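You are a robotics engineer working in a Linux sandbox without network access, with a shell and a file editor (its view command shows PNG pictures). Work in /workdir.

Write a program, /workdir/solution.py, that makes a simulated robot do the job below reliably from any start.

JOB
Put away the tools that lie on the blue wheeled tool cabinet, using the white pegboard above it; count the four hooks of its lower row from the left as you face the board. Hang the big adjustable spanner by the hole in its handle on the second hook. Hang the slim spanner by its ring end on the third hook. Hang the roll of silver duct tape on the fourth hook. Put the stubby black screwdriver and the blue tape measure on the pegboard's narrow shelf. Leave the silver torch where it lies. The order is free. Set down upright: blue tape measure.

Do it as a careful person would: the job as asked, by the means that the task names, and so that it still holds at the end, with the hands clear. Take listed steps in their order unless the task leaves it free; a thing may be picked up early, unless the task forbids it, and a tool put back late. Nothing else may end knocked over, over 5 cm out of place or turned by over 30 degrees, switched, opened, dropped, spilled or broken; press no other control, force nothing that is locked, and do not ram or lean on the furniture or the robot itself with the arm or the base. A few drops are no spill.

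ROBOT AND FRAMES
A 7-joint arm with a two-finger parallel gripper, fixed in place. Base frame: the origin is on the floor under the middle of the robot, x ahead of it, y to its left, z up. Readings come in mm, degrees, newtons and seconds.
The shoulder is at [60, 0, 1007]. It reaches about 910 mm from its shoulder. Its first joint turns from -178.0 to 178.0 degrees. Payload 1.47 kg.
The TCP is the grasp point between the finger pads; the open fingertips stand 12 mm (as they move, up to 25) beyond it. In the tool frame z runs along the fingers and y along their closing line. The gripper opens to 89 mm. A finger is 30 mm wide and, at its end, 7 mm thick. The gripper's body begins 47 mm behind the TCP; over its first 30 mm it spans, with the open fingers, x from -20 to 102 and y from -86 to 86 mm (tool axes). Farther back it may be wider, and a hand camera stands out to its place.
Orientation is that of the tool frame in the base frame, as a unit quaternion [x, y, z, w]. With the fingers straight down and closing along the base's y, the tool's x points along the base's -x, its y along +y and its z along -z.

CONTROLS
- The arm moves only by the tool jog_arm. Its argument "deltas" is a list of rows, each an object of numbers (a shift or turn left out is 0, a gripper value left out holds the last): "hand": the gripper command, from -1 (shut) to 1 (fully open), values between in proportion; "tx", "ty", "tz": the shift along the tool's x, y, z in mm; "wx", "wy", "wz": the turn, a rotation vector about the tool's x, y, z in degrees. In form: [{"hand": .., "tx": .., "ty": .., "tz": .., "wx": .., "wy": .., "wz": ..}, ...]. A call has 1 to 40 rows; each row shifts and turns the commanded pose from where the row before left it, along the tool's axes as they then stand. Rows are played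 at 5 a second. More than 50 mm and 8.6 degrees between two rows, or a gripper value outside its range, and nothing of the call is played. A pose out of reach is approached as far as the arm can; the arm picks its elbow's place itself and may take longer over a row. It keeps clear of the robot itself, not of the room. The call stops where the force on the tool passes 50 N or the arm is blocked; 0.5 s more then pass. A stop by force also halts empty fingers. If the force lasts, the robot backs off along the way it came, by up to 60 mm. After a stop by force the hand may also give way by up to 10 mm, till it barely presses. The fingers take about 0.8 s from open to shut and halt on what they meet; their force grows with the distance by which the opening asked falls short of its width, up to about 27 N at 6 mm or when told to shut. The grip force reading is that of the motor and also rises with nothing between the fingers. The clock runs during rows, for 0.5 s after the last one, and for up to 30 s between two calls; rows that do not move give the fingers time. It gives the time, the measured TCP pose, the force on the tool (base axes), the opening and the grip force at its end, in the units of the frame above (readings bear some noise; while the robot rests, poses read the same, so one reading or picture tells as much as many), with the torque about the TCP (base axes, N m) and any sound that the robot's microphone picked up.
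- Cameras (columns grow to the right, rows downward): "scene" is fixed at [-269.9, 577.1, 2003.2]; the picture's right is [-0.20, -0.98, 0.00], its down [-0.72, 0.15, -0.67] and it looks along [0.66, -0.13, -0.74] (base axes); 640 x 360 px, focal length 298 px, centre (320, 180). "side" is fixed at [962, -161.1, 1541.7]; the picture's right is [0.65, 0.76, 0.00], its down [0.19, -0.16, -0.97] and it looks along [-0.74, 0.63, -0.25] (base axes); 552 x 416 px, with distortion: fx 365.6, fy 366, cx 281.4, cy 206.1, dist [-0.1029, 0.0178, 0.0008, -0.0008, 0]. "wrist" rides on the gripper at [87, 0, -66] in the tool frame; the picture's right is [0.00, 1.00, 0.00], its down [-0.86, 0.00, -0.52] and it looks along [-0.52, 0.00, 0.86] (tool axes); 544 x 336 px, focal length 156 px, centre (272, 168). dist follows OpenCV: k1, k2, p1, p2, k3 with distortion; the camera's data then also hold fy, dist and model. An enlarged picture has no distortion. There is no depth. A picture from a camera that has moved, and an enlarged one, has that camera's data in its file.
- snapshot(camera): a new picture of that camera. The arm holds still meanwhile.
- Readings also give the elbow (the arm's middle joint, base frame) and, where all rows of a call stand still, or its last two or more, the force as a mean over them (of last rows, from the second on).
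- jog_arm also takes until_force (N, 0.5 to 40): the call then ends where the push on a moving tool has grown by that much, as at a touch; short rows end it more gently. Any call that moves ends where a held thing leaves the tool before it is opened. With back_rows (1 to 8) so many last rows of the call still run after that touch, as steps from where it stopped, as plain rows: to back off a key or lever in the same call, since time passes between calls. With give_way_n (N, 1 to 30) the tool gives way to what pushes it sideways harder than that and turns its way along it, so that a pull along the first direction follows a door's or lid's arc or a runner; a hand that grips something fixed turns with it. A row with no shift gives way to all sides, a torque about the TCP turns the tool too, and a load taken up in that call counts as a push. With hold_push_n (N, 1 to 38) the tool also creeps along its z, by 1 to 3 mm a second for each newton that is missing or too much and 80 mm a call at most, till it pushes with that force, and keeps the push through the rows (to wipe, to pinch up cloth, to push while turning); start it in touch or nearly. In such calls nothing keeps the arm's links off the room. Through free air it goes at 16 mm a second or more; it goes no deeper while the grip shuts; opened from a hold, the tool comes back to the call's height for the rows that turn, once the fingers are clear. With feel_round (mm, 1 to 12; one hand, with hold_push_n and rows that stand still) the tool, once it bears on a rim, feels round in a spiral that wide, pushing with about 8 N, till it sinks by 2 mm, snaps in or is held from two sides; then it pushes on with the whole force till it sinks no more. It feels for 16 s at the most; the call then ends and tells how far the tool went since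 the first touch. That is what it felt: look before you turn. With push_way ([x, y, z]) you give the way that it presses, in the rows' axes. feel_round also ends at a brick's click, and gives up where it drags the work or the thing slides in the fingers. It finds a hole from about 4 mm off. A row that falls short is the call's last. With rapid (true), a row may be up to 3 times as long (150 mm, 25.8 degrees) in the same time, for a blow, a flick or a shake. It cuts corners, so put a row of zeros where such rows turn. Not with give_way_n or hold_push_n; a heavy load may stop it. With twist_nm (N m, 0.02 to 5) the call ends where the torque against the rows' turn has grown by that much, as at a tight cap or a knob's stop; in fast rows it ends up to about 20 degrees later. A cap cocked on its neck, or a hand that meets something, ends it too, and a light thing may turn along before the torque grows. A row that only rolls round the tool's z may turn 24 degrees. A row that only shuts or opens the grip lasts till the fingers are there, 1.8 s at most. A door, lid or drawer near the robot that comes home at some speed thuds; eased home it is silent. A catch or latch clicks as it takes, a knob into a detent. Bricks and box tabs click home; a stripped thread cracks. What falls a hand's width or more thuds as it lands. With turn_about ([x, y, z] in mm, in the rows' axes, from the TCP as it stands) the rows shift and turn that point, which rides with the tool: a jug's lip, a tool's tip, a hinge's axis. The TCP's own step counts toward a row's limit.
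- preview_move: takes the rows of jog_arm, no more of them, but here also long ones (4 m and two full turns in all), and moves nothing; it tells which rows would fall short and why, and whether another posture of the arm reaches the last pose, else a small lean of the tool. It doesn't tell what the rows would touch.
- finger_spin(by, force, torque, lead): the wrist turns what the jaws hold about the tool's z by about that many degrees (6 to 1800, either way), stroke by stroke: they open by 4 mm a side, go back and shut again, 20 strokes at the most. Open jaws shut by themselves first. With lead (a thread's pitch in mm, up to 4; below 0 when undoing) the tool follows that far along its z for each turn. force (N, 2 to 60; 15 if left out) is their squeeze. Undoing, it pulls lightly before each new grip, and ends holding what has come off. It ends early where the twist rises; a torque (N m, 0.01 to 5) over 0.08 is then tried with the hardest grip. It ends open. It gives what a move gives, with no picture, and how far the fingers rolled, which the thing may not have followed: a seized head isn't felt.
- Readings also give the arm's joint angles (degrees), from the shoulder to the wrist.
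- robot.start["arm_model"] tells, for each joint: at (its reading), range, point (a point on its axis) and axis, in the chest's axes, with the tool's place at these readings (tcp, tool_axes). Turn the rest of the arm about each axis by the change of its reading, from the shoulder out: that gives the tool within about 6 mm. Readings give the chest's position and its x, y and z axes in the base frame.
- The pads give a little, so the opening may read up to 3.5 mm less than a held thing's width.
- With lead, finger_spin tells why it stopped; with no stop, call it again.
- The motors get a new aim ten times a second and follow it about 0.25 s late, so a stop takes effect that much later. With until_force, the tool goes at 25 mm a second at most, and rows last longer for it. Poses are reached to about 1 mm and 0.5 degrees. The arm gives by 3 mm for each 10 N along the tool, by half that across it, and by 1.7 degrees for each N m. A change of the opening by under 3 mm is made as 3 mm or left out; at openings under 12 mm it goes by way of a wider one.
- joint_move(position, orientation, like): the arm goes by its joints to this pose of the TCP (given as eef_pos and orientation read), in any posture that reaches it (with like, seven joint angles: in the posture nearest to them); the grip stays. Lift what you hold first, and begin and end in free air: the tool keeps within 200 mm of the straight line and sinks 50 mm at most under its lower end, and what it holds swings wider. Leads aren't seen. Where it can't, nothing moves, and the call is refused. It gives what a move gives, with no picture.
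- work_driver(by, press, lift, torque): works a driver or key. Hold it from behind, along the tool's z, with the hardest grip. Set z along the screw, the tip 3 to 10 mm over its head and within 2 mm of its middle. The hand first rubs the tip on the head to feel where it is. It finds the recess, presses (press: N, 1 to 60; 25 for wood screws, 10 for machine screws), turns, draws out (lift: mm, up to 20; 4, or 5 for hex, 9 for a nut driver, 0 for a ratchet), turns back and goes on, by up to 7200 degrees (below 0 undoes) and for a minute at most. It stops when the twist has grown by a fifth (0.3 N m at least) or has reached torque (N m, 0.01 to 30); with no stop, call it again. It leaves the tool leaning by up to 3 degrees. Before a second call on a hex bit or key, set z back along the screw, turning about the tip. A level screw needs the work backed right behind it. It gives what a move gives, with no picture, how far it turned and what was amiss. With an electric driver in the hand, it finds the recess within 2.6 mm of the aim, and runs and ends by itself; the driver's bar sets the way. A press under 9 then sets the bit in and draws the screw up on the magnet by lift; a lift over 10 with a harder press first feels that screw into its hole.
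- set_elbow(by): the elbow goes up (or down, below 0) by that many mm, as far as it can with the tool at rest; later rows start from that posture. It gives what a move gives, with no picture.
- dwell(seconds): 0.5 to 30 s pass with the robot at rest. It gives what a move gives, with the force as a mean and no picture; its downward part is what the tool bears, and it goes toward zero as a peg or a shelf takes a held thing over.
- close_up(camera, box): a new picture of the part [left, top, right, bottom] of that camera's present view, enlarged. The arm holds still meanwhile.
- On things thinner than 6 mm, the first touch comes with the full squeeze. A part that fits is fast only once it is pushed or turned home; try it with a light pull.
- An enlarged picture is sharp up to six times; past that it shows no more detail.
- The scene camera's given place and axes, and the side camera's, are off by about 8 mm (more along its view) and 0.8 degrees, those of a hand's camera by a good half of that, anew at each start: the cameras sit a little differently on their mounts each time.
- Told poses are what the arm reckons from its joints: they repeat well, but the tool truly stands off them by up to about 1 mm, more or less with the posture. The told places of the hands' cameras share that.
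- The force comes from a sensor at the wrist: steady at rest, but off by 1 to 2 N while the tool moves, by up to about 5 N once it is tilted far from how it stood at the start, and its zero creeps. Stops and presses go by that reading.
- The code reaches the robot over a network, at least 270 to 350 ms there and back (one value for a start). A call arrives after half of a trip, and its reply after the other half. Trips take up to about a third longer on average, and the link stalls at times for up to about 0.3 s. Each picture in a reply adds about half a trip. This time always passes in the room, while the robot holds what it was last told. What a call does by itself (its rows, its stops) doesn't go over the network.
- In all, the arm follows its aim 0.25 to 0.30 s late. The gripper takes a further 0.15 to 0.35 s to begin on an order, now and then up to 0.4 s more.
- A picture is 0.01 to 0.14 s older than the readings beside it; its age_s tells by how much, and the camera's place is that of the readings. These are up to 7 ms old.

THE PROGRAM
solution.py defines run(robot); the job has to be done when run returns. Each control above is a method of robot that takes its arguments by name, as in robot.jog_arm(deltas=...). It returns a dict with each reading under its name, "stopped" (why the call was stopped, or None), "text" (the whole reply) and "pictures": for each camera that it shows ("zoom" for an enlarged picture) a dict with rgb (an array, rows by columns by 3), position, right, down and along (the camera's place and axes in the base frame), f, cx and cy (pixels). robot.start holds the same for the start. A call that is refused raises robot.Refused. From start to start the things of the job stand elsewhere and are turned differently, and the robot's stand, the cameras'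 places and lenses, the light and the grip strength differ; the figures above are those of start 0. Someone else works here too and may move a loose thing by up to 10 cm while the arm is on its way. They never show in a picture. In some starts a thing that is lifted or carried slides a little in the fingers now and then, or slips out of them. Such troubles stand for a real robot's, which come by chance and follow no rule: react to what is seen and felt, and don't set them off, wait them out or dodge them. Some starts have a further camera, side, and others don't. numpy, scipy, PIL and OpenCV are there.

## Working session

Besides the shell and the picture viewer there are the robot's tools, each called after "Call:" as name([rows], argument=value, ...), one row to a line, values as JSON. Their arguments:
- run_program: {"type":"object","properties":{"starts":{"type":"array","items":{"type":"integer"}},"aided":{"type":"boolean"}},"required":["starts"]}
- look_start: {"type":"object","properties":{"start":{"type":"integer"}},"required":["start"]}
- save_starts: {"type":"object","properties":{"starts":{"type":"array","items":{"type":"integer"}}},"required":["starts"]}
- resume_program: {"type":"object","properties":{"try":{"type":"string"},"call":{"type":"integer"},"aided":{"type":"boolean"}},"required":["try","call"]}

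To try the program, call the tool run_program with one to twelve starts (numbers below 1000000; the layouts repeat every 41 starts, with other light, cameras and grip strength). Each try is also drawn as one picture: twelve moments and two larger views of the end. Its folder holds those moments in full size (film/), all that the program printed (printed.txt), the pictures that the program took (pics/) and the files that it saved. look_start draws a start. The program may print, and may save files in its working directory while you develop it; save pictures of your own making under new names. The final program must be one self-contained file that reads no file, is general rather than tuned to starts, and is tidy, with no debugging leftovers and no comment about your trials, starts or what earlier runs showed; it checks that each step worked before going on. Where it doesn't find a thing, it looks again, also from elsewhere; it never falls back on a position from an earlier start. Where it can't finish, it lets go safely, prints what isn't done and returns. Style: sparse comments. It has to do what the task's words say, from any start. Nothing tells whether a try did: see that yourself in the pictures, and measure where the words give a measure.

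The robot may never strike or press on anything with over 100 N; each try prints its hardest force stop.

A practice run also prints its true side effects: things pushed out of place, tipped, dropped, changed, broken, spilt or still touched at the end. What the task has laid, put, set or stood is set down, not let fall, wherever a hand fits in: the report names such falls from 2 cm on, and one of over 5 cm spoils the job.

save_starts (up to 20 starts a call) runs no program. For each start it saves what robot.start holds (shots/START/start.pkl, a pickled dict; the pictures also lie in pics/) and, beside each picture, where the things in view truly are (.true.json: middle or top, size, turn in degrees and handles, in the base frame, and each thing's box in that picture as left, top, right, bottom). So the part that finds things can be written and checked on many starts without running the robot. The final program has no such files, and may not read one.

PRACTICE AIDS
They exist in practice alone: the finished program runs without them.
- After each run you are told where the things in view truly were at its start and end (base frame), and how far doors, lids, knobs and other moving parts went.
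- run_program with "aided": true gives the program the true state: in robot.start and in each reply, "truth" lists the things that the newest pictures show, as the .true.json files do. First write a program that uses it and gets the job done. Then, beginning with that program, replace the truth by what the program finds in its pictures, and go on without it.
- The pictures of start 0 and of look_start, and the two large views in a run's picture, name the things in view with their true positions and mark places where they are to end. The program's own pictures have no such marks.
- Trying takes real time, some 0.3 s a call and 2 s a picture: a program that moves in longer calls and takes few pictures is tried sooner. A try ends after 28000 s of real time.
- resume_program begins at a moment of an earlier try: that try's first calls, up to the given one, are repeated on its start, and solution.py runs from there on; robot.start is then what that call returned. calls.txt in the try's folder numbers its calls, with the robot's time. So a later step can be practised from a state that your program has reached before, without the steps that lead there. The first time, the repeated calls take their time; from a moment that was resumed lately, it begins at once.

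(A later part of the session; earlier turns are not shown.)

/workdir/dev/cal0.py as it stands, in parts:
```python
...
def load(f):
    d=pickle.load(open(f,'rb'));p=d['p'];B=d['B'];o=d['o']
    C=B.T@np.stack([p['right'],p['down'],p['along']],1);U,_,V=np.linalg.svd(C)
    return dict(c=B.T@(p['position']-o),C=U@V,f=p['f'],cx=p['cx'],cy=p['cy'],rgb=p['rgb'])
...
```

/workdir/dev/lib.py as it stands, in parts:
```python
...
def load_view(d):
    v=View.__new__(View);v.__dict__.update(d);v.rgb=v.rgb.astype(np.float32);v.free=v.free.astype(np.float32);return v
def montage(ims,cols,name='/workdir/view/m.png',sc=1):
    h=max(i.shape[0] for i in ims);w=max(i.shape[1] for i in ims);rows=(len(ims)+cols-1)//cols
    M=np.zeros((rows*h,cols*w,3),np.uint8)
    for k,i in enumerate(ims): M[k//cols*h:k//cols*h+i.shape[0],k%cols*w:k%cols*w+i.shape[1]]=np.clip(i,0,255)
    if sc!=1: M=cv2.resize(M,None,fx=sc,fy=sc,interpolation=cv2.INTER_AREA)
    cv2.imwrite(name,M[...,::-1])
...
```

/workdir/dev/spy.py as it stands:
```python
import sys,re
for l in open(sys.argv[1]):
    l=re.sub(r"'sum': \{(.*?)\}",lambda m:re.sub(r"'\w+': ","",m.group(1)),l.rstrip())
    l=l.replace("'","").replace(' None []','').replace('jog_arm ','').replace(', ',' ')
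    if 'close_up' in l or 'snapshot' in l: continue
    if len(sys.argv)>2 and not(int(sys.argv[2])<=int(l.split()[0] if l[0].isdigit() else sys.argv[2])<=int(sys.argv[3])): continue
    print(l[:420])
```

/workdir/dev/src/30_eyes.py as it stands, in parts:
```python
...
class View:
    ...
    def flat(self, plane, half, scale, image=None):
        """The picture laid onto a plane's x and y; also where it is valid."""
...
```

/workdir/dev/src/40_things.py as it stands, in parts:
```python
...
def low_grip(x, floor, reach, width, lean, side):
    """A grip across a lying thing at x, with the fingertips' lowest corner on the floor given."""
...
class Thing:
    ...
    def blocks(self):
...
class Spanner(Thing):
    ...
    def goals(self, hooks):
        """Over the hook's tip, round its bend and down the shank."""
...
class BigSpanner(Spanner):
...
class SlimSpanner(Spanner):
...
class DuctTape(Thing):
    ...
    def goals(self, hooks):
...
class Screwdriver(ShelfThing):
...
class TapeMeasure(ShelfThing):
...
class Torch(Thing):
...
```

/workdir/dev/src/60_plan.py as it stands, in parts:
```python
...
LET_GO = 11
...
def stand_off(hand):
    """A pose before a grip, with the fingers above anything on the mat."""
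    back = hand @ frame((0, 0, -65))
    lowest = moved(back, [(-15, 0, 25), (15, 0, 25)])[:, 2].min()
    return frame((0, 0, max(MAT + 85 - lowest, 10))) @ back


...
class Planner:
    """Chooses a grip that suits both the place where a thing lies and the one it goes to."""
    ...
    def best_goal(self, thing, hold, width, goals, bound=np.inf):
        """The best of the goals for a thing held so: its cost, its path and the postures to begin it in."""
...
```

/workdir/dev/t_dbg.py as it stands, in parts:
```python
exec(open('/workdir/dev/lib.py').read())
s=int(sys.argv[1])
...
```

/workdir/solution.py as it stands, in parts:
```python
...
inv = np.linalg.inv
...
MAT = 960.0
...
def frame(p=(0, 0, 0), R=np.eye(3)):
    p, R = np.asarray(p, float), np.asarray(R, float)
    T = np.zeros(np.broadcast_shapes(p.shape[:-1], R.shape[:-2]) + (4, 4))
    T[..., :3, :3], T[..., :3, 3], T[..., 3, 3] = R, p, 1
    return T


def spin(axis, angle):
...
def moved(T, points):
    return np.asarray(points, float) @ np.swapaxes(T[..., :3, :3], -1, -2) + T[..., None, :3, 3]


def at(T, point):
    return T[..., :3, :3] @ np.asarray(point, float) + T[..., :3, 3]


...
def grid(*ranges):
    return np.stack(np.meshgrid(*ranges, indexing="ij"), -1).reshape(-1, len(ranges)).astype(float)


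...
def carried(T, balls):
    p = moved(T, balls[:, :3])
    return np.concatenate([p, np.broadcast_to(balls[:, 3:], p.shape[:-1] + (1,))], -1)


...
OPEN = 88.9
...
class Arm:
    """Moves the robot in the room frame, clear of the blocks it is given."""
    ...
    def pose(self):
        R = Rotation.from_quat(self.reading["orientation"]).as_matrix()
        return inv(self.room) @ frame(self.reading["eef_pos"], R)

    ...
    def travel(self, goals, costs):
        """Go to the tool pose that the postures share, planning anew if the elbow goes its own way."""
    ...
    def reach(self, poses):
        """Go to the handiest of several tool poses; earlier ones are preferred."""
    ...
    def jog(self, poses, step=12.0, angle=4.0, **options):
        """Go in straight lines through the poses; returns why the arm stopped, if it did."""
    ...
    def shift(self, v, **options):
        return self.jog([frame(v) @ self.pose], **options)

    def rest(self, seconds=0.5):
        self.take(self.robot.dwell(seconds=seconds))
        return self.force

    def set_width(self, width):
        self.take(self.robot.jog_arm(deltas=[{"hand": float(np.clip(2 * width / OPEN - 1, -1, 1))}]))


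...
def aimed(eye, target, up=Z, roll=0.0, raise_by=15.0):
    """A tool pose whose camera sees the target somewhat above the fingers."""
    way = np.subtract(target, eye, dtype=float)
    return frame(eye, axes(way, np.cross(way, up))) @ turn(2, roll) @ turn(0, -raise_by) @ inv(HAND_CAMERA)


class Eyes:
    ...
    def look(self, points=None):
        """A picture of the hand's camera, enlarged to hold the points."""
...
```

```bash
cd /workdir; cat > dev/exp1.py <<'E'
import pickle
TRUE={'adjustable spanner':('adjustable spanner',(-91.5,1.3)),'slim spanner':('spanner',(-77,-1)),'duct tape':('duct tape',(0,0)),'screwdriver':('stubby screwdriver',(-26,0)),'tape measure':('tape measure',(0,0)),'torch':('torch',(0,0))}
def true_pose(thing,th,room):
    nm,off=TRUE[thing.name]
    t=[v for k,v in th.items() if k==nm or (nm=='torch' and nm in k)]
    if not t: return None
    t=t[0]
    return inv(room)@frame((*t['centre'][:2],MAT+thing.height),spin(2,t['yaw']))@frame((*off,0))
def true_room(th):
    sh=th['pegboard shelf'];R=spin(2,sh['yaw']);o=np.array(sh['top'])*[1,1,0]
    if R[:,1]@o<0:R=spin(2,sh['yaw']+180)
    return frame(o+R[:,1]*48.7,R)
def run(robot):
    np.set_printoptions(precision=1,suppress=True)
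    arm=Arm(robot);eyes=Eyes(arm);shots=[]
    th={t['name']:t for t in robot.start['truth'] if 'size' in t and not (t['name']=='spanner' and t['centre'][2]<950)}
    arm.room=true_room(th)
    things=[TapeMeasure(),Screwdriver(),DuctTape(),BigSpanner(),SlimSpanner(),Torch()]
    for t in things: t.pose=true_pose(t,th,arm.room)
    hooks=np.array([[x,0,1424.7] for x in (-368,-114.3,114.3,368)])
    P=Planner(arm,frame((0,-218,0)),hooks,things)
    def shot(t,tag,T,pts=None):
        pts=moved(T,t.balls[:,:3]) if pts is None else pts
        v=eyes.look(np.concatenate([pts+d for d in grid((-22,22),(-22,22),(-22,22))]))
        shots.append(dict(vars(v),rgb=v.rgb.astype(np.uint8),free=v.free.astype(np.uint8),name=t.name,tag=tag,T=T,tool=arm.pose,width=arm.width))
        pickle.dump(shots,open('shots.pkl','wb'))
    for t in things[:5]:
        plan=P.plan(t,t.goals(hooks))
        if plan.grip is None: print(t.name,'no plan');continue
        try:
            arm.blocks=P.blocks();arm.set_width(plan.grip.opening);arm.travel(*plan.postures)
            shot(t,'off',t.pose)
            G=t.pose@plan.grip.pose;off=stand_off(G)
            if t.touches_mat:
                print(arm.jog([frame((0,0,6))@G],until_force=8))
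                print(arm.jog([frame((0,0,-6))@G],step=1.0,until_force=3),(arm.pose-G)[:3,3],arm.force)
                arm.rest();print((arm.pose-G)[:3,3],arm.force)
                arm.shift((0,0,1.2))
            else: print(arm.jog([G],until_force=8))
            shot(t,'at',t.pose)
            arm.set_width(0);hold=inv(t.pose)@arm.pose
            print(t.name,'width',arm.width,arm.rest(),arm.reading['finger_force'])
            arm.held_width=arm.width;arm.load=carried(inv(hold),t.balls);t.pose=None
            arm.jog([frame((0,0,15))@arm.pose,frame((0,0,10))@off]);print('lifted',arm.width,arm.rest(),arm.reading['wrist_torque'])
            pts=np.array([[0,0,0],[45,0,0]]) if t.touches_mat else t.balls[:,:3]
            T=arm.pose@inv(hold);shot(t,'lift',T,moved(T,pts))
            arm.blocks=P.blocks()
            _,path,post=P.best_goal(t,hold,plan.grip.width,t.goals(hooks))
            arm.travel(*post);f0=arm.rest();print('before',arm.width,f0)
            T=arm.pose@inv(hold);shot(t,'pre',T,moved(T,pts))
            if t.touches_mat:
                for k,S in enumerate(path[1:]):
                    print(k,arm.jog([S@hold],step=2.5,angle=2,until_force=4),arm.rest()-f0,(arm.pose-S@hold)[:3,3])
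                    T=arm.pose@inv(hold);shot(t,f's{k}',T,moved(T,pts))
            else:
                print(arm.jog([S@hold for S in path[1:-1]]+[frame((0,0,8))@path[-1]@hold],until_force=5),arm.rest()-f0)
                T=arm.pose@inv(hold);shot(t,'over',T,moved(T,pts))
            print('down',arm.jog([frame((0,0,-12))@path[-1]@hold],step=1.0,until_force=3),(arm.pose-path[-1]@hold)[:3,3],arm.rest()-f0)
            t.pose=arm.pose@inv(hold);w=arm.width;arm.held_width=arm.load=None
            arm.set_width(w+LET_GO+2);shot(t,'open',t.pose)
            print(arm.jog([arm.pose@frame((0,0,-70))],until_force=6));shot(t,'back',t.pose)
        except Trouble as e:
            print(t.name,'TROUBLE',e);shot(t,'trouble',arm.pose@inv(plan.grip.pose));break
E
cat dev/src/*.py dev/exp1.py dev/dbg.py > solution.py
```

```text
(no output)
```

Call:
run_program(starts=[4], aided=true)

```text
start 4: the program ran to its end; ended at 25 s after 13 calls; force stops 0; side effects: none; picture: runs/012_start4/film.png
truly, at the start (base frame, mm): stubby screwdriver middle [406.0, -342.0, 976.0], turned 118.0 degrees; pegboard shelf top [620.0, -408.0, 1228.0], turned -135.0 degrees; tape measure middle [632.0, -331.0, 993.0], turned -134.0 degrees; adjustable spanner middle [437.0, -270.0, 968.0], turned 135.0 degrees; bottom second pegboard hook top [700.0, -326.0, 1423.0], turned -135.0 degrees; spanner middle [524.0, -207.0, 964.0], turned 141.0 degrees; bottom third pegboard hook top [538.0, -488.0, 1423.0], turned -135.0 degrees; duct tape middle [636.0, -107.0, 984.0], turned -174.0 degrees; bottom right pegboard hook top [354.0, -663.0, 1423.0], turned -135.0 degrees; top tool cabinet drawer middle [438.0, -226.0, 872.0], slid to 0.0 (shut 0.0, open 375.0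)
truly, at the end (base frame, mm): stubby screwdriver middle [406.0, -342.0, 976.0], turned 118.0 degrees; pegboard shelf top [620.0, -408.0, 1228.0], turned -135.0 degrees; tape measure middle [596.0, -316.0, 993.0], turned -138.0 degrees; adjustable spanner middle [437.0, -270.0, 968.0], turned 135.0 degrees; bottom second pegboard hook top [700.0, -326.0, 1423.0], turned -135.0 degrees; spanner middle [524.0, -207.0, 964.0], turned 141.0 degrees; bottom third pegboard hook top [538.0, -488.0, 1423.0], turned -135.0 degrees; duct tape middle [636.0, -107.0, 984.0], turned -174.0 degrees; bottom right pegboard hook top [354.0, -663.0, 1423.0], turned -135.0 degrees; torch middle [416.0, -532.0, 982.0], turned -45.0 degrees; top tool cabinet drawer middle [438.0, -226.0, 872.0], slid to 0.0 (shut 0.0, open 375.0); wire brush middle [502.0, -560.0, 1497.0], turned -45.0 degrees; masking tape middle [899.0, -166.0, 1385.0], turned 35.0 degrees; second tool cabinet drawer middle [438.0, -226.0, 779.0], slid to 0.0 (shut 0.0, open 375.0); masking tape middle [628.0, -434.0, 1589.0], turned 34.0 degrees
truly, parts that move: top tool cabinet drawer slides from 0 (shut) to 375 (open) mm: 0 at the start, 0 to 0 on the way, 0 at the end; second tool cabinet drawer slides from 0 (shut) to 375 (open) mm: 0 at the start, 0 to 0 on the way, 0 at the end; third tool cabinet drawer slides from 0 (shut) to 375 (open) mm: 0 at the start, 0 to 0 on the way, 0 at the end
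None
tape measure width 72.2 [-0.3  0.6  0.4] 27.8
lifted 72.2 [-0.3  0.5 -2.5] [-0.05, 0.06, -0.06]
tape measure TROUBLE it slipped out of the fingers
```

```bash
cd /workdir; python3 dev/spy.py runs/012_start4/spy.txt; cat > dev/shots.py <<'E'
exec(open('/workdir/dev/lib.py').read())
sh=pickle.load(open(sys.argv[1]+'/shots.pkl','rb'));ims=[]
sel=sys.argv[3] if len(sys.argv)>3 else ''
for k,d in enumerate(sh):
    if not any(x in d['name']+' '+d['tag'] for x in sel.split(',')): continue
    im=d['rgb'].copy();cv2.putText(im,f"{k} {d['name']} {d['tag']}",(3,14),0,0.5,(255,0,0),1);ims.append(im)
montage(ims,int(sys.argv[2]),sc=float(sys.argv[4]) if len(sys.argv)>4 else 1)
E
python3 dev/shots.py runs/012_start4 2
```

```text
1 {rows: 1 1.0} -> 1.8 [325.1 -30.7 1229.3] [-34.8 -32.5 15.1 100.3 8.6 111.2 161.3] F [-0.01 0.03 0.03] [-0.01 0.0 0.0] w 88.9 0.1
2 {rows: 12 -59.4 -274.1 163.2 33.4 0.4 -76.6} -> 5.0 [514.5 -296.3 1138.3] [-30.4 -10.9 2.4 113.9 -22.4 46.5 86.9] F [0.8 -0.2 0.1] [-0.03 0.1 -0.05] w 88.9 0.0
3 {rows: 9 -36.0 -60.7 79.5 14.2 9.3 -55.9} -> 7.7 [593.0 -295.4 1072.4] [-30.0 -0.9 0.5 121.0 -46.3 15.3 54.8] F [0.0 -0.2 0.0] [-0.08 0.01 -0.02] w 88.9 0.0
5 {until_force: 8 rows: 9 -30.6 -1.4 91.3 -0.1 -0.2 -0.2} -> 13.1 [631.2 -328.7 990.6] [-28.5 14.7 -4.4 112.5 -64.1 8.9 71.9] F [0.6 -0.2 0.4] [-0.03 0.08 -0.05] w 88.9 0.0
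7 {rows: 1 -1.0} -> 15.6 [631.0 -328.7 990.9] [-28.5 14.6 -4.4 112.5 -64.1 9.0 71.9] F [0.59 -0.29 0.4] [-0.05 0.08 -0.05] w 72.2 27.7
8 dwell {seconds: 0.5} -> 16.9 [631.0 -328.7 990.9] [-28.5 14.6 -4.4 112.5 -64.1 9.0 71.9] F [0.64 -0.24 0.4] [-0.05 0.07 -0.06] w 72.2 27.8
9 {rows: 10 37.9 1.2 -97.2 0.2 0.3 0.1} -> 20.0 [594.6 -294.1 1081.3] [-30.1 -1.4 1.1 120.2 -43.8 16.6 52.6] F [0.6 -0.2 -2.4] [-0.04 0.08 -0.06] w 72.2 28.4
10 dwell {seconds: 0.5} -> 21.4 [594.7 -294.4 1081.4] [-30.1 -1.4 1.1 120.1 -43.8 16.6 52.6] F [0.58 -0.1 -2.48] [-0.05 0.06 -0.06] w 72.2 28.0
12 {rows: 12 200.5 79.6 -109.5 -1.0 -0.6 0.2} -> 24.3 [583.1 -314.1 1166.0] [-29.2 -4.9 1.0 112.4 -41.8 27.2 46.0] F [0.8 0.1 0.1] [-0.1 0.07 -0.1] w 30.8 2.4 stopped in row 4: the held thing left the tool; the commanded pose is now the measured one [heard: thud stopped in row 4: the held thing left the tool; the commanded pose is now the measured one]
```

View /workdir/view/m.png

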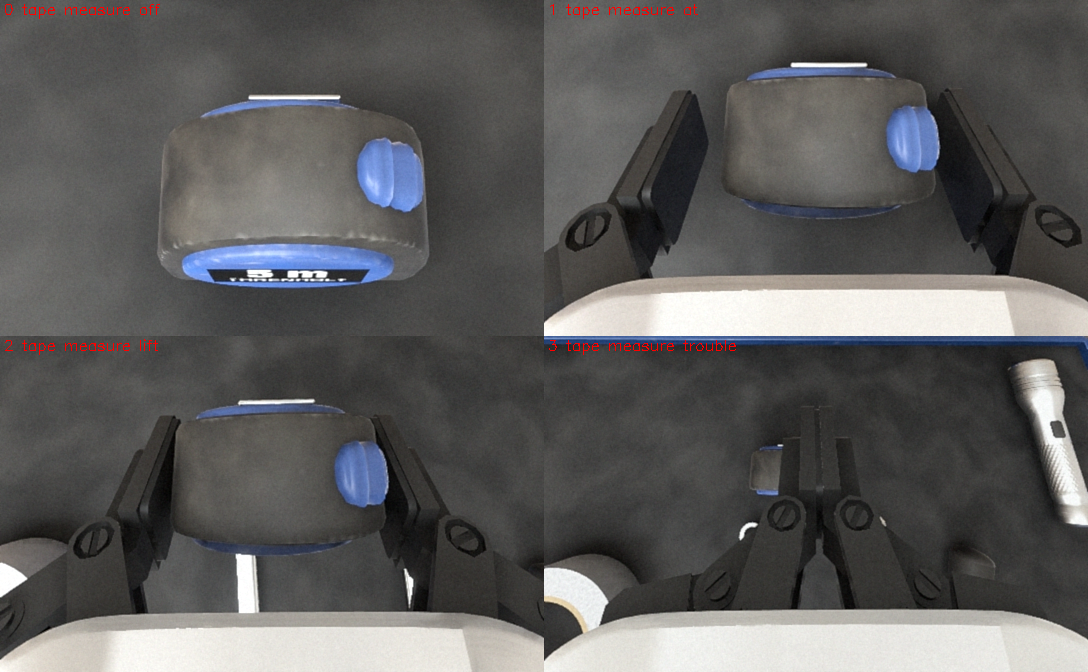

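```bash
cd /workdir; python3 - <<'E'
s=open('dev/exp1.py').read()
s=s.replace("    for t in things[:5]:\n","    todo=things[:5];n=0\n    while todo and n<9:\n        t=todo.pop(0);n+=1\n")
s=s.replace("""shot(t,'trouble',arm.pose@inv(plan.grip.pose));break""","""shot(t,'trouble',arm.pose@inv(plan.grip.pose))
            if not isinstance(e,Lost): break
            arm.set_width(OPEN);arm.reach([aimed((0,-400,1350),(0,-220,MAT),up=Y)]);eyes.look();arm.rest()
            th={t['name']:t for t in arm.reading['truth'] if 'size' in t and not (t['name']=='spanner' and t['centre'][2]<950)}
            print(th.get(TRUE[t.name][0]));t.pose=true_pose(t,th,arm.room)
            if t.pose is not None: todo.insert(0,t)""")
open('dev/exp1.py','w').write(s)
E
cat dev/src/*.py dev/exp1.py dev/dbg.py > solution.py
```

```text
(no output)
```

Call:
run_program(starts=[4], aided=true)

```text
start 4: the program ran to its end; ended at 308 s after 158 calls; force stops 0; side effects: none; picture: runs/013_start4/film.png
truly, at the start (base frame, mm): stubby screwdriver middle [406.0, -342.0, 976.0], turned 118.0 degrees; pegboard shelf top [620.0, -408.0, 1228.0], turned -135.0 degrees; tape measure middle [632.0, -331.0, 993.0], turned -134.0 degrees; adjustable spanner middle [437.0, -270.0, 968.0], turned 135.0 degrees; bottom second pegboard hook top [700.0, -326.0, 1423.0], turned -135.0 degrees; spanner middle [524.0, -207.0, 964.0], turned 141.0 degrees; bottom third pegboard hook top [538.0, -488.0, 1423.0], turned -135.0 degrees; duct tape middle [636.0, -107.0, 984.0], turned -174.0 degrees; bottom right pegboard hook top [354.0, -663.0, 1423.0], turned -135.0 degrees; top tool cabinet drawer middle [438.0, -226.0, 872.0], slid to 0.0 (shut 0.0, open 375.0)
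truly, at the end (base frame, mm): stubby screwdriver middle [759.0, -260.0, 1244.0], turned -173.0 degrees; pegboard shelf top [620.0, -408.0, 1228.0], turned -135.0 degrees; tape measure middle [622.0, -410.0, 1261.0], turned -125.0 degrees; adjustable spanner middle [674.0, -302.0, 1064.0], turned -4.0 degrees; bottom second pegboard hook top [700.0, -326.0, 1423.0], turned -135.0 degrees; spanner middle [532.0, -482.0, 1341.0], turned 147.0 degrees; bottom third pegboard hook top [538.0, -488.0, 1423.0], turned -135.0 degrees; duct tape middle [352.0, -661.0, 1387.0], turned -146.0 degrees; bottom right pegboard hook top [354.0, -663.0, 1423.0], turned -135.0 degrees; wire brush middle [502.0, -560.0, 1497.0], turned -45.0 degrees; masking tape middle [628.0, -434.0, 1589.0], turned 34.0 degrees; torch middle [416.0, -532.0, 982.0], turned -45.0 degrees
truly, parts that move: top tool cabinet drawer slides from 0 (shut) to 375 (open) mm: 0 at the start, 0 to 0 on the way, 0 at the end; second tool cabinet drawer slides from 0 (shut) to 375 (open) mm: 0 at the start, 0 to 0 on the way, 0 at the end; third tool cabinet drawer slides from 0 (shut) to 375 (open) mm: 0 at the start, 0 to 0 on the way, 0 at the end; fourth tool cabinet drawer slides from 0 (shut) to 375 (open) mm: 0 at the start, 0 to 0 on the way, 0 at the end
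was asked; the commanded pose now lies on the row's line, as far along as the tool got [0.9 0.2 2.2] [ 0.2 -0.   0.4]
None
None
screwdriver width 35.5 [-0.7  0.4  0.4] 28.1
lifted 35.5 [-0.4  0.4 -0.6] [-0.06, 0.04, -0.1]
before 35.5 [-0.5  0.5 -0.8]
None [-0.1 -0.  -0. ]
down stopped in row 11: the force on the tool changed by as much as was asked; the commanded pose now lies on the row's line, as far along as the tool got [-0.6 -0.  -0.1] [0.  0.1 1.2]
None
None
duct tape width 20.7 [-0.2  0.2  0.5] 27.9
lifted 20.7 [-0.3  0.3 -2.4] [0.01, 0.17, 0.01]
before 20.7 [-0.5  0.9 -1.9]
None [ 0.1 -0.1  0.1]
down stopped in row 10: the force on the tool changed by as much as was asked; the commanded pose now lies on the row's line, as far along as the tool got [0.5 0.3 0.2] [-0.1 -0.2  0. ]
None
None
stopped in row 12: the force on the tool changed by as much as was asked; the commanded pose now lies on the row's line, as far along as the tool got [ 0.1  0.7 -2.1] [-0.4  0.4  0.6]
[ 0.1  0.7 -2.1] [-0.4  0.3  0.4]
adjustable spanner width 25.4 [0.  0.3 0.6] 28.4
lifted 23.0 [-0.3  0.4 -2.7] [-0.04, 0.06, -0.03]
before 21.4 [-0.6  0.7 -2.5]
0 None [ 0.  -0.1  0.2] [-0.2  0.3 -0.7]
1 None [0.1 0.  0.2] [-0.4  0.4  0.1]
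2 stopped in row 18: the force on the tool changed by as much as was asked; the commanded pose now lies on the row's line, as far along as the tool got [-0.3 -1.6  0.6] [-1.1 -0.9  0. ]
3 stopped in row 3: the force on the tool changed by as much as was asked; the commanded pose now lies on the row's line, as far along as the tool got [-0.3 -0.1  0. ] [-1.1 -7.5  4. ]
down stopped in row 2: the force on the tool changed by as much as was asked; the commanded pose now lies on the row's line, as far along as the tool got [-0.9 -7.6  4.3] [-0.   0.3  0.1]
None
None
stopped in row 11: the force on the tool changed by as much as was asked; the commanded pose now lies on the row's line, as far along as the tool got [-0.6 -0.  -1.3] [-0.1  0.   0.7]
[-0.6  0.  -1.2] [-0.3  0.1  0.4]
slim spanner width 13.7 [-0.3  0.3  0.4] 28.0
lifted 13.7 [-0.1  0.4 -0.7] [0.0, 0.06, -0.01]
before 13.7 [-0.3  0.6 -0.8]
0 None [-0.   0.2  0.2] [ 0.  -0.4  0.1]
1 None [-0.1  0.1  0.3] [ 0.9  0.2 -0.5]
2 None [-0.5  0.6  0.4] [-0.9  0.1  0.2]
3 None [-0.7  0.5  0.2] [-0.4 -0.5 -0.5]
down stopped in row 11: the force on the tool changed by as much as was asked; the commanded pose now lies on the row's line, as far along as the tool got [-0.2  0.1 -6.5] [-0.3  0.2  1.5]
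None
```

```bash
cd /workdir; head -12 runs/013_start4/printed.txt | cut -c1-200; python3 dev/shots.py runs/013_start4 4 adjustable 0.75; cp view/m.png view/m1.png; python3 dev/shots.py runs/013_start4 4 slim 0.75
```

```text
None
tape measure width 72.2 [-0.1  0.6  0.3] 27.8
tape measure TROUBLE it slipped out of the fingers
{'name': 'tape measure', 'centre': [620.0, -316.0, 993.0], 'size': [72.0, 32.0, 67.0], 'yaw': -133.0, 'tilt': 1, 'foot_top_z': [960.0, 1027.0]}
None
tape measure width 72.2 [-0.   0.6  0.4] 28.0
lifted 72.2 [-0.2  0.4 -2.6] [-0.06, 0.03, -0.03]
before 72.2 [-0.5  0.5 -2.4]
None [ 0.2 -0.   0.2]
down stopped in row 10: the force on the tool changed by as much as was asked; the commanded pose now lies on the row's line, as far along as the tool got [0.9 0.2 2.2] [ 0.2 -0.   0.4]
None
None
```

View /workdir/view/m1.png

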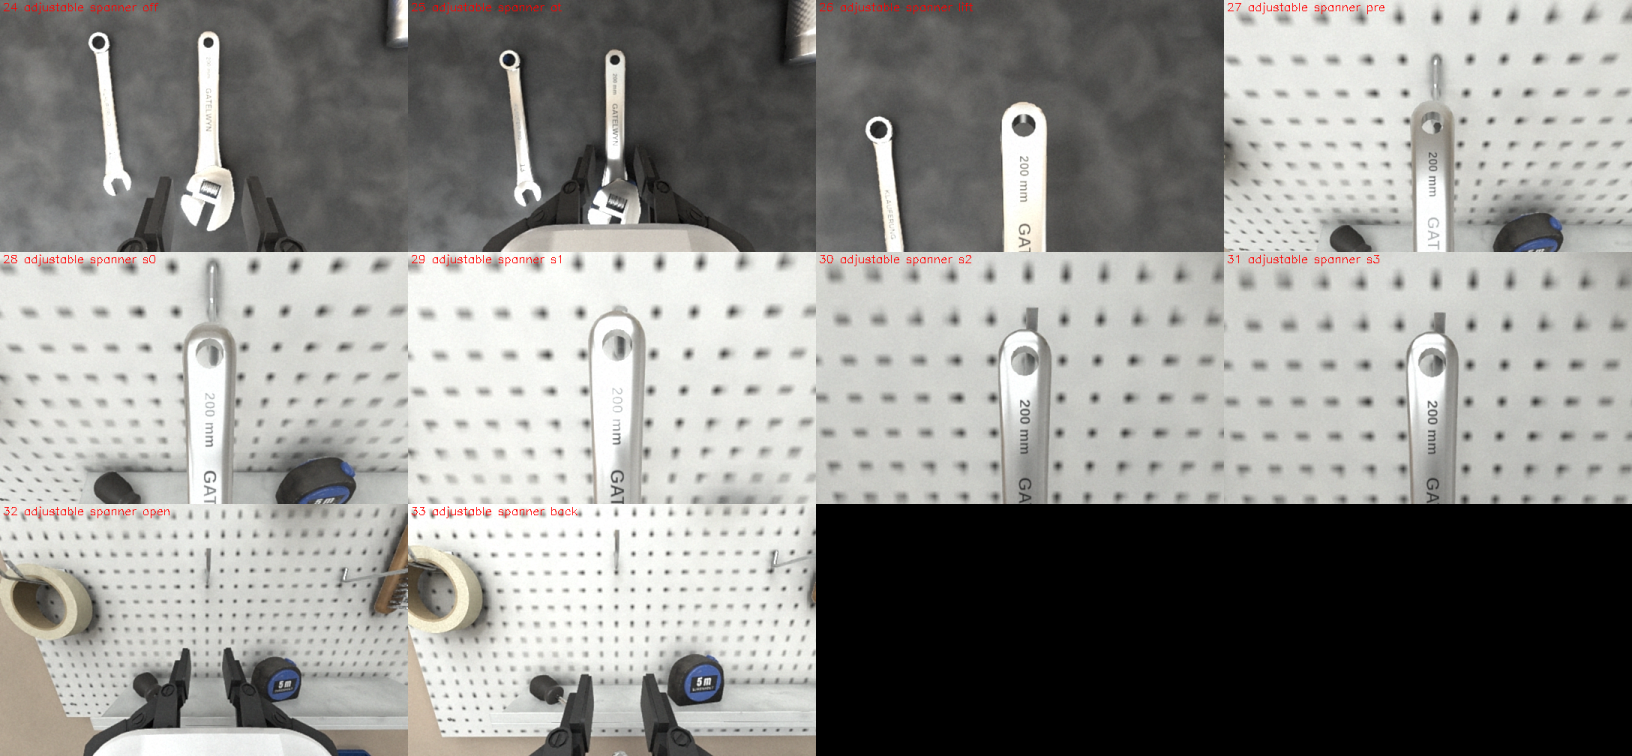

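View /workdir/view/m.png

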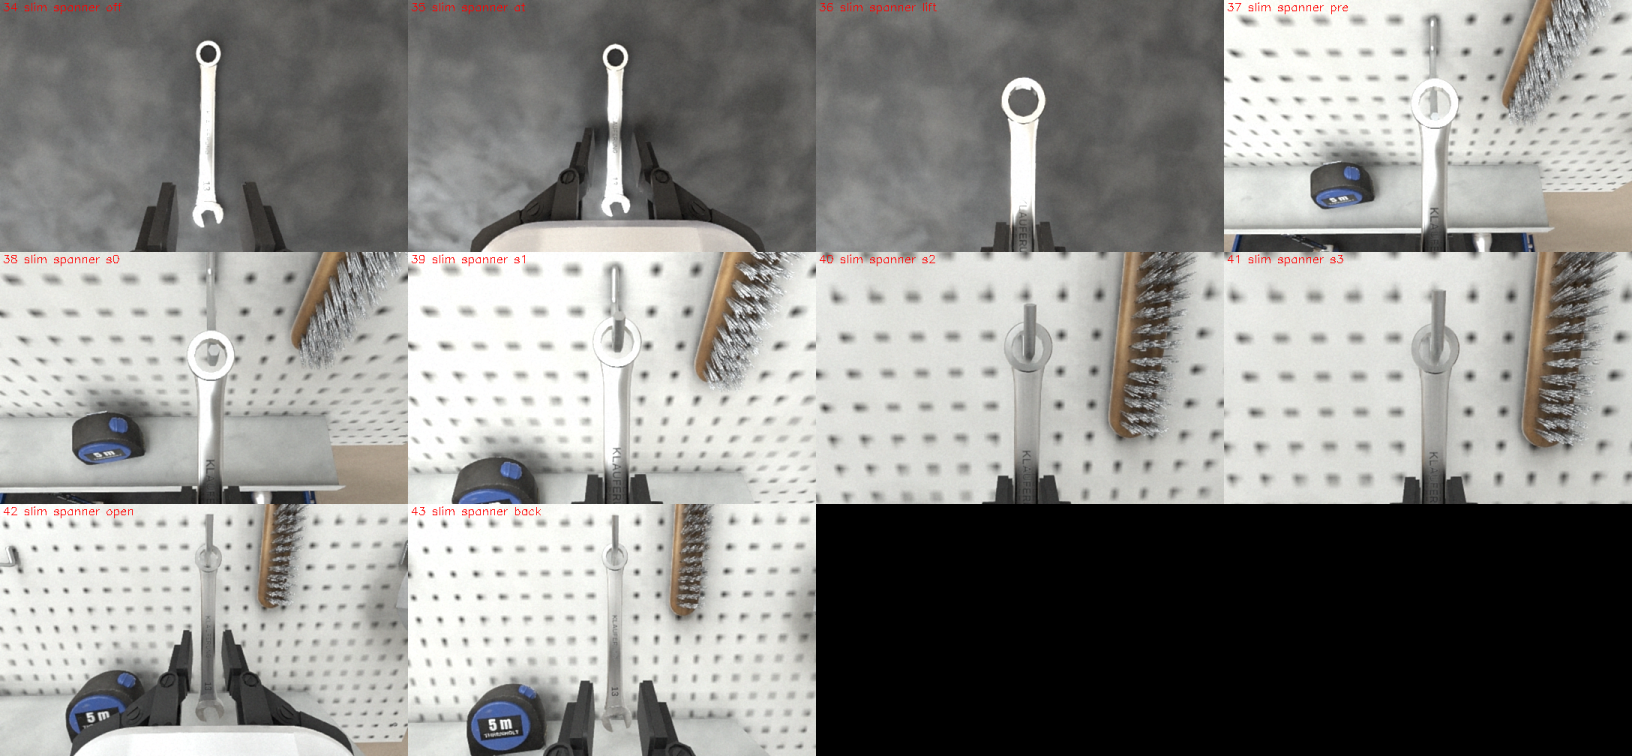

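View /workdir/runs/013_start4/film.png

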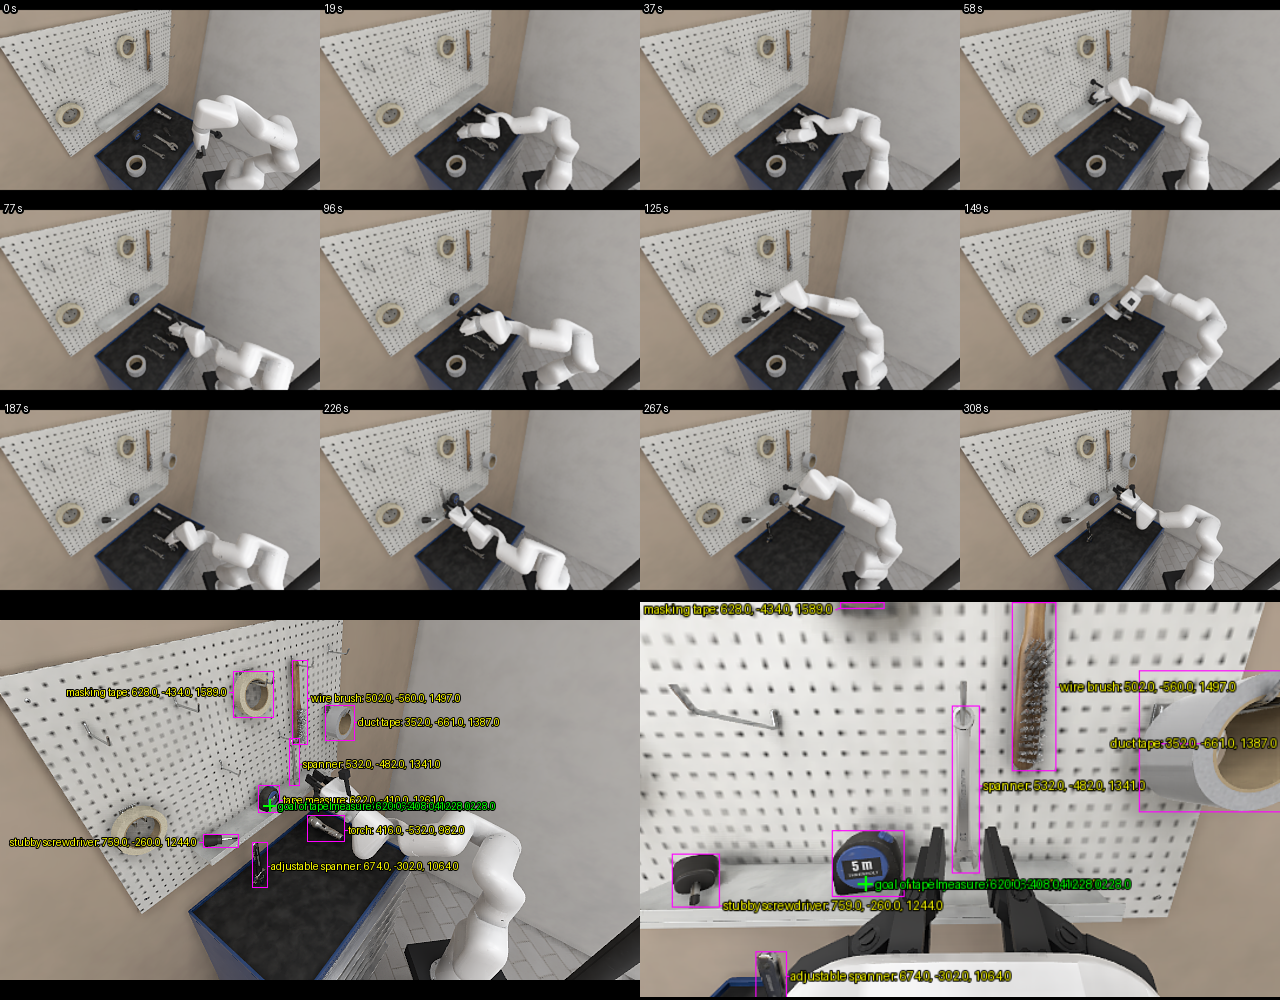

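```bash
cd /workdir; python3 - <<'E'
s=open('dev/exp1.py').read()
open('dev/exph.py','w').write(s[:s.index('def run')])
E
cat > dev/exp2.py <<'E'
def run(robot):
    np.set_printoptions(precision=1,suppress=True)
    arm=Arm(robot);eyes=Eyes(arm);shots=[]
    def truth():
        return {t['name']:t for t in arm.reading['truth'] if 'size' in t and not (t['name']=='spanner' and t['centre'][2]<950)}
    th=truth();arm.room=true_room(th)
    things=[TapeMeasure(),Screwdriver(),DuctTape(),BigSpanner(),SlimSpanner(),Torch()]
    for t in things: t.pose=true_pose(t,th,arm.room)
    hooks=np.array([[x,0,1424.7] for x in (-368,-114.3,114.3,368)])
    P=Planner(arm,frame((0,-218,0)),hooks,things);t=things[3]
    arm.set_width(43);eyes.look()
    def rel(tag):
        d=truth()['adjustable spanner'];c=at(inv(arm.room),d['centre'])
        print('  ',tag,'w',arm.width,'centre',at(hold@inv(arm.pose),c),'tilt',d['tilt'],d['foot_top_z'],'torque',100*(arm.room[:3,:3].T@arm.reading['wrist_torque']-tq),'F',arm.force)
    for x,lean in ((92,0),(100,0),(85,30),(95,30),(103,30),(112,30),(95,15),(100,45)):
        t.pose=true_pose(t,truth(),arm.room);arm.blocks=P.blocks()
        G=t.pose@low_grip(x,0.5-t.height,5,21,lean,1)
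        arm.reach([stand_off(G)]);eyes.look()
        arm.jog([frame((0,0,6))@G]);arm.jog([frame((0,0,-6))@G],step=1.0,until_force=3);z=(arm.pose-G)[2,3]
        arm.shift((0,0,1.0));arm.rest();tq=arm.room[:3,:3].T@arm.reading['wrist_torque'];down=arm.pose;hold=inv(t.pose)@down
        print(x,lean,'touch',round(z,1),'then',round((arm.pose-G)[2,3],1));arm.set_width(0);rel('shut')
        arm.shift((0,0,25));rel('up');arm.rest(15);rel('15s')
        arm.jog([frame((0,0,40))@down,frame((0,0,25))@down,frame((0,0,60))@down,frame((0,0,25))@down],step=30);rel('moved')
        arm.jog([down],step=3,until_force=6);arm.set_width(43);arm.shift((0,0,50));eyes.look();arm.rest()
E
cat dev/src/*.py dev/exph.py dev/exp2.py dev/dbg.py > solution.py
```

```text
(no output)
```

Call:
run_program(starts=[2], aided=true)

```text
start 2: the program ran to its end; ended at 323 s after 123 calls; force stops 0; side effects: none; picture: runs/014_start2/film.png
truly, at the start (base frame, mm): stubby screwdriver middle [486.0, 372.0, 976.0], turned -161.0 degrees; pegboard shelf top [479.0, 549.0, 1228.0], turned -45.0 degrees; tape measure middle [460.0, 589.0, 993.0], turned 119.0 degrees; adjustable spanner middle [339.0, 368.0, 968.0], turned -135.0 degrees; bottom second pegboard hook top [397.0, 629.0, 1423.0], turned -45.0 degrees; spanner middle [225.0, 424.0, 964.0], turned 78.0 degrees; bottom third pegboard hook top [559.0, 468.0, 1423.0], turned -45.0 degrees; duct tape middle [176.0, 630.0, 984.0], turned 54.0 degrees; bottom right pegboard hook top [734.0, 283.0, 1423.0], turned -45.0 degrees
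truly, at the end (base frame, mm): stubby screwdriver middle [486.0, 372.0, 976.0], turned -161.0 degrees; pegboard shelf top [479.0, 549.0, 1228.0], turned -45.0 degrees; tape measure middle [460.0, 589.0, 993.0], turned 119.0 degrees; adjustable spanner middle [338.0, 371.0, 968.0], turned -135.0 degrees; bottom second pegboard hook top [397.0, 629.0, 1423.0], turned -45.0 degrees; spanner middle [225.0, 424.0, 964.0], turned 78.0 degrees; bottom third pegboard hook top [559.0, 468.0, 1423.0], turned -45.0 degrees; duct tape middle [176.0, 630.0, 984.0], turned 54.0 degrees; bottom right pegboard hook top [734.0, 283.0, 1423.0], turned -45.0 degrees; top tool cabinet drawer middle [296.0, 367.0, 872.0], slid to 0.0 (shut 0.0, open 375.0); second tool cabinet drawer middle [296.0, 367.0, 779.0], slid to 0.0 (shut 0.0, open 375.0); torch middle [600.0, 347.0, 982.0], turned 45.0 degrees; third tool cabinet drawer middle [296.0, 367.0, 685.0], slid to 0.0 (shut 0.0, open 375.0); fourth tool cabinet drawer middle [296.0, 367.0, 592.0], slid to 0.0 (shut 0.0, open 375.0)
truly, parts that move: top tool cabinet drawer slides from 0 (shut) to 375 (open) mm: 0 at the start, 0 to 0 on the way, 0 at the end; second tool cabinet drawer slides from 0 (shut) to 375 (open) mm: 0 at the start, 0 to 0 on the way, 0 at the end; third tool cabinet drawer slides from 0 (shut) to 375 (open) mm: 0 at the start, 0 to 0 on the way, 0 at the end; fourth tool cabinet drawer slides from 0 (shut) to 375 (open) mm: 0 at the start, 0 to 0 on the way, 0 at the end
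w 21.3 centre [92.5 -1.4  2.5] tilt 0 [984.0, 1000.0] torque [3.5 0.7 1. ] F [-0.2 -0.1 -3.1]
   15s w 21.3 centre [92.5 -1.2  2.3] tilt 0 [984.0, 1001.0] torque [2.8 2.8 2. ] F [-0.1 -0.1 -2.9]
   moved w 21.3 centre [91.7 -1.1  2.7] tilt 0 [984.0, 1000.0] torque [5.7 1.4 1. ] F [-0.1 -0.3 -2.9]
95 30 touch -1.8 then -0.9
   shut w 20.7 centre [90.7 -1.2  3.3] tilt 0 [960.0, 976.0] torque [-2.8  2.8  2. ] F [-0.1 -0.5  0.2]
   up w 20.7 centre [90.6 -1.2  2.6] tilt 0 [984.0, 1000.0] torque [5.7 0.  0. ] F [-0.1 -0.2 -3.1]
   15s w 20.7 centre [90.8 -1.2  2.4] tilt 0 [984.0, 1000.0] torque [4.2 2.8 2. ] F [-0.  -0.1 -3. ]
   moved w 20.7 centre [90.9 -0.8  2.5] tilt 1 [984.0, 1001.0] torque [ 0.7 -2.1 -2. ] F [-0.2  0.1 -2.8]
103 30 touch -1.7 then -0.6
   shut w 22.7 centre [91.6  0.3  3.2] tilt 0 [960.0, 976.0] torque [ 6.4 -0.7  0. ] F [-0.6  0.   0.3]
   up w 22.7 centre [91.3  0.   3.1] tilt 0 [985.0, 1001.0] torque [-2.8 -1.4 -1. ] F [-0.1  0.5 -2.6]
   15s w 22.7 centre [92.  -0.4  2.8] tilt 0 [984.0, 1000.0] torque [ 2.8 -2.8 -2. ] F [-0.1 -0.  -2.7]
   moved w 22.7 centre [92.1  0.1  3.1] tilt 0 [985.0, 1001.0] torque [ 7.8 -0.7  0. ] F [-0.1 -0.5 -2.8]
112 30 touch -1.8 then -0.8
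   shut w 25.2 centre [91.4 -1.4  3.3] tilt 0 [960.0, 975.0] torque [ 3.5  2.1 -2. ] F [ 0.1 -0.3  0.1]
   up w 25.2 centre [91.9 -1.9  2.7] tilt 0 [985.0, 1000.0] torque [-1.4  4.2  2. ] F [ 0.2  0.1 -3. ]
   15s w 25.2 centre [91.9 -1.9  3.1] tilt 1 [983.0, 1000.0] torque [-2.1  3.5  2. ] F [-0.1 -0.2 -3. ]
   moved w 25.2 centre [91.9 -1.7  2.3] tilt 1 [985.0, 1002.0] torque [-1.4  2.8  2. ] F [-0.  -0.1 -2.5]
95 15 touch -1.6 then -0.8
   shut w 21.3 centre [91.9 -1.7  3. ] tilt 0 [960.0, 976.0] torque [6.4 3.5 1. ] F [ 0.4  0.4 -0.2]
   up w 21.3 centre [92.7 -1.6  2.7] tilt 0 [984.0, 1000.0] torque [7.8 0.7 0. ] F [ 0.1 -0.1 -2.8]
   15s w 21.3 centre [92.8 -1.5  2.8] tilt 0 [984.0, 1000.0] torque [ 9.9 -0.   0. ] F [ 0.   0.  -2.9]
   moved w 21.3 centre [92.3 -1.2  2.5] tilt 0 [984.0, 1001.0] torque [ 9.2 -0.7  0. ] F [-0.  -0.1 -3. ]
100 45 touch -1.6 then -0.8
   shut w 22.1 centre [91.4 -1.4  3.5] tilt 0 [960.0, 975.0] torque [-1.4  1.4 -2. ] F [-0.2  0.1 -0.2]
   up w 22.1 centre [91.6 -1.6  3.3] tilt 0 [985.0, 1001.0] torque [2.1 0.7 1. ] F [-0.3 -0.1 -2.7]
   15s w 22.1 centre [91.6 -1.7  2.6] tilt 0 [985.0, 1000.0] torque [9.2 2.1 2. ] F [-0.3 -0.3 -2.9]
   moved w 22.1 centre [91.9 -1.8  3.3] tilt 0 [984.0, 1000.0] torque [9.2 0.7 0. ] F [-0.4 -0.2 -3.6]
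```

```bash
cd /workdir; cat > dev/t_show.py <<'E'
exec(open('/workdir/dev/lib.py').read())
sh=pickle.load(open('runs/013_start4/shots.pkl','rb'));ims=[]
for k,half,c,z in ((24,(110,32),92,4),(25,(110,32),92,4),(34,(110,32),77,2),(35,(110,32),77,2)):
    d=sh[k];v=load_view(d)
    rgb,ok=v.flat(d['T']@frame((c,0,z),spin(0,180)),half,0.14);rgb=rgb.astype(np.uint8).copy()
    for x in range(-10,210,10):
        p=int((x-c+half[0])/0.14)
        if 0<=p<rgb.shape[1]: rgb[::5,p]=(255,0,0);cv2.putText(rgb,str(x),(p+2,12),0,0.4,(255,255,0),1)
    for y in range(-30,31,10):
        p=int((-y+half[1])/0.14);rgb[p,::5]=(255,0,0)
    ims.append(rgb)
montage(ims,1)
E
python3 dev/t_show.py; cp view/m.png view/m1.png; python3 dev/shots.py runs/013_start4 5 screw,duct,measure 0.6
```

```text
(no output)
```

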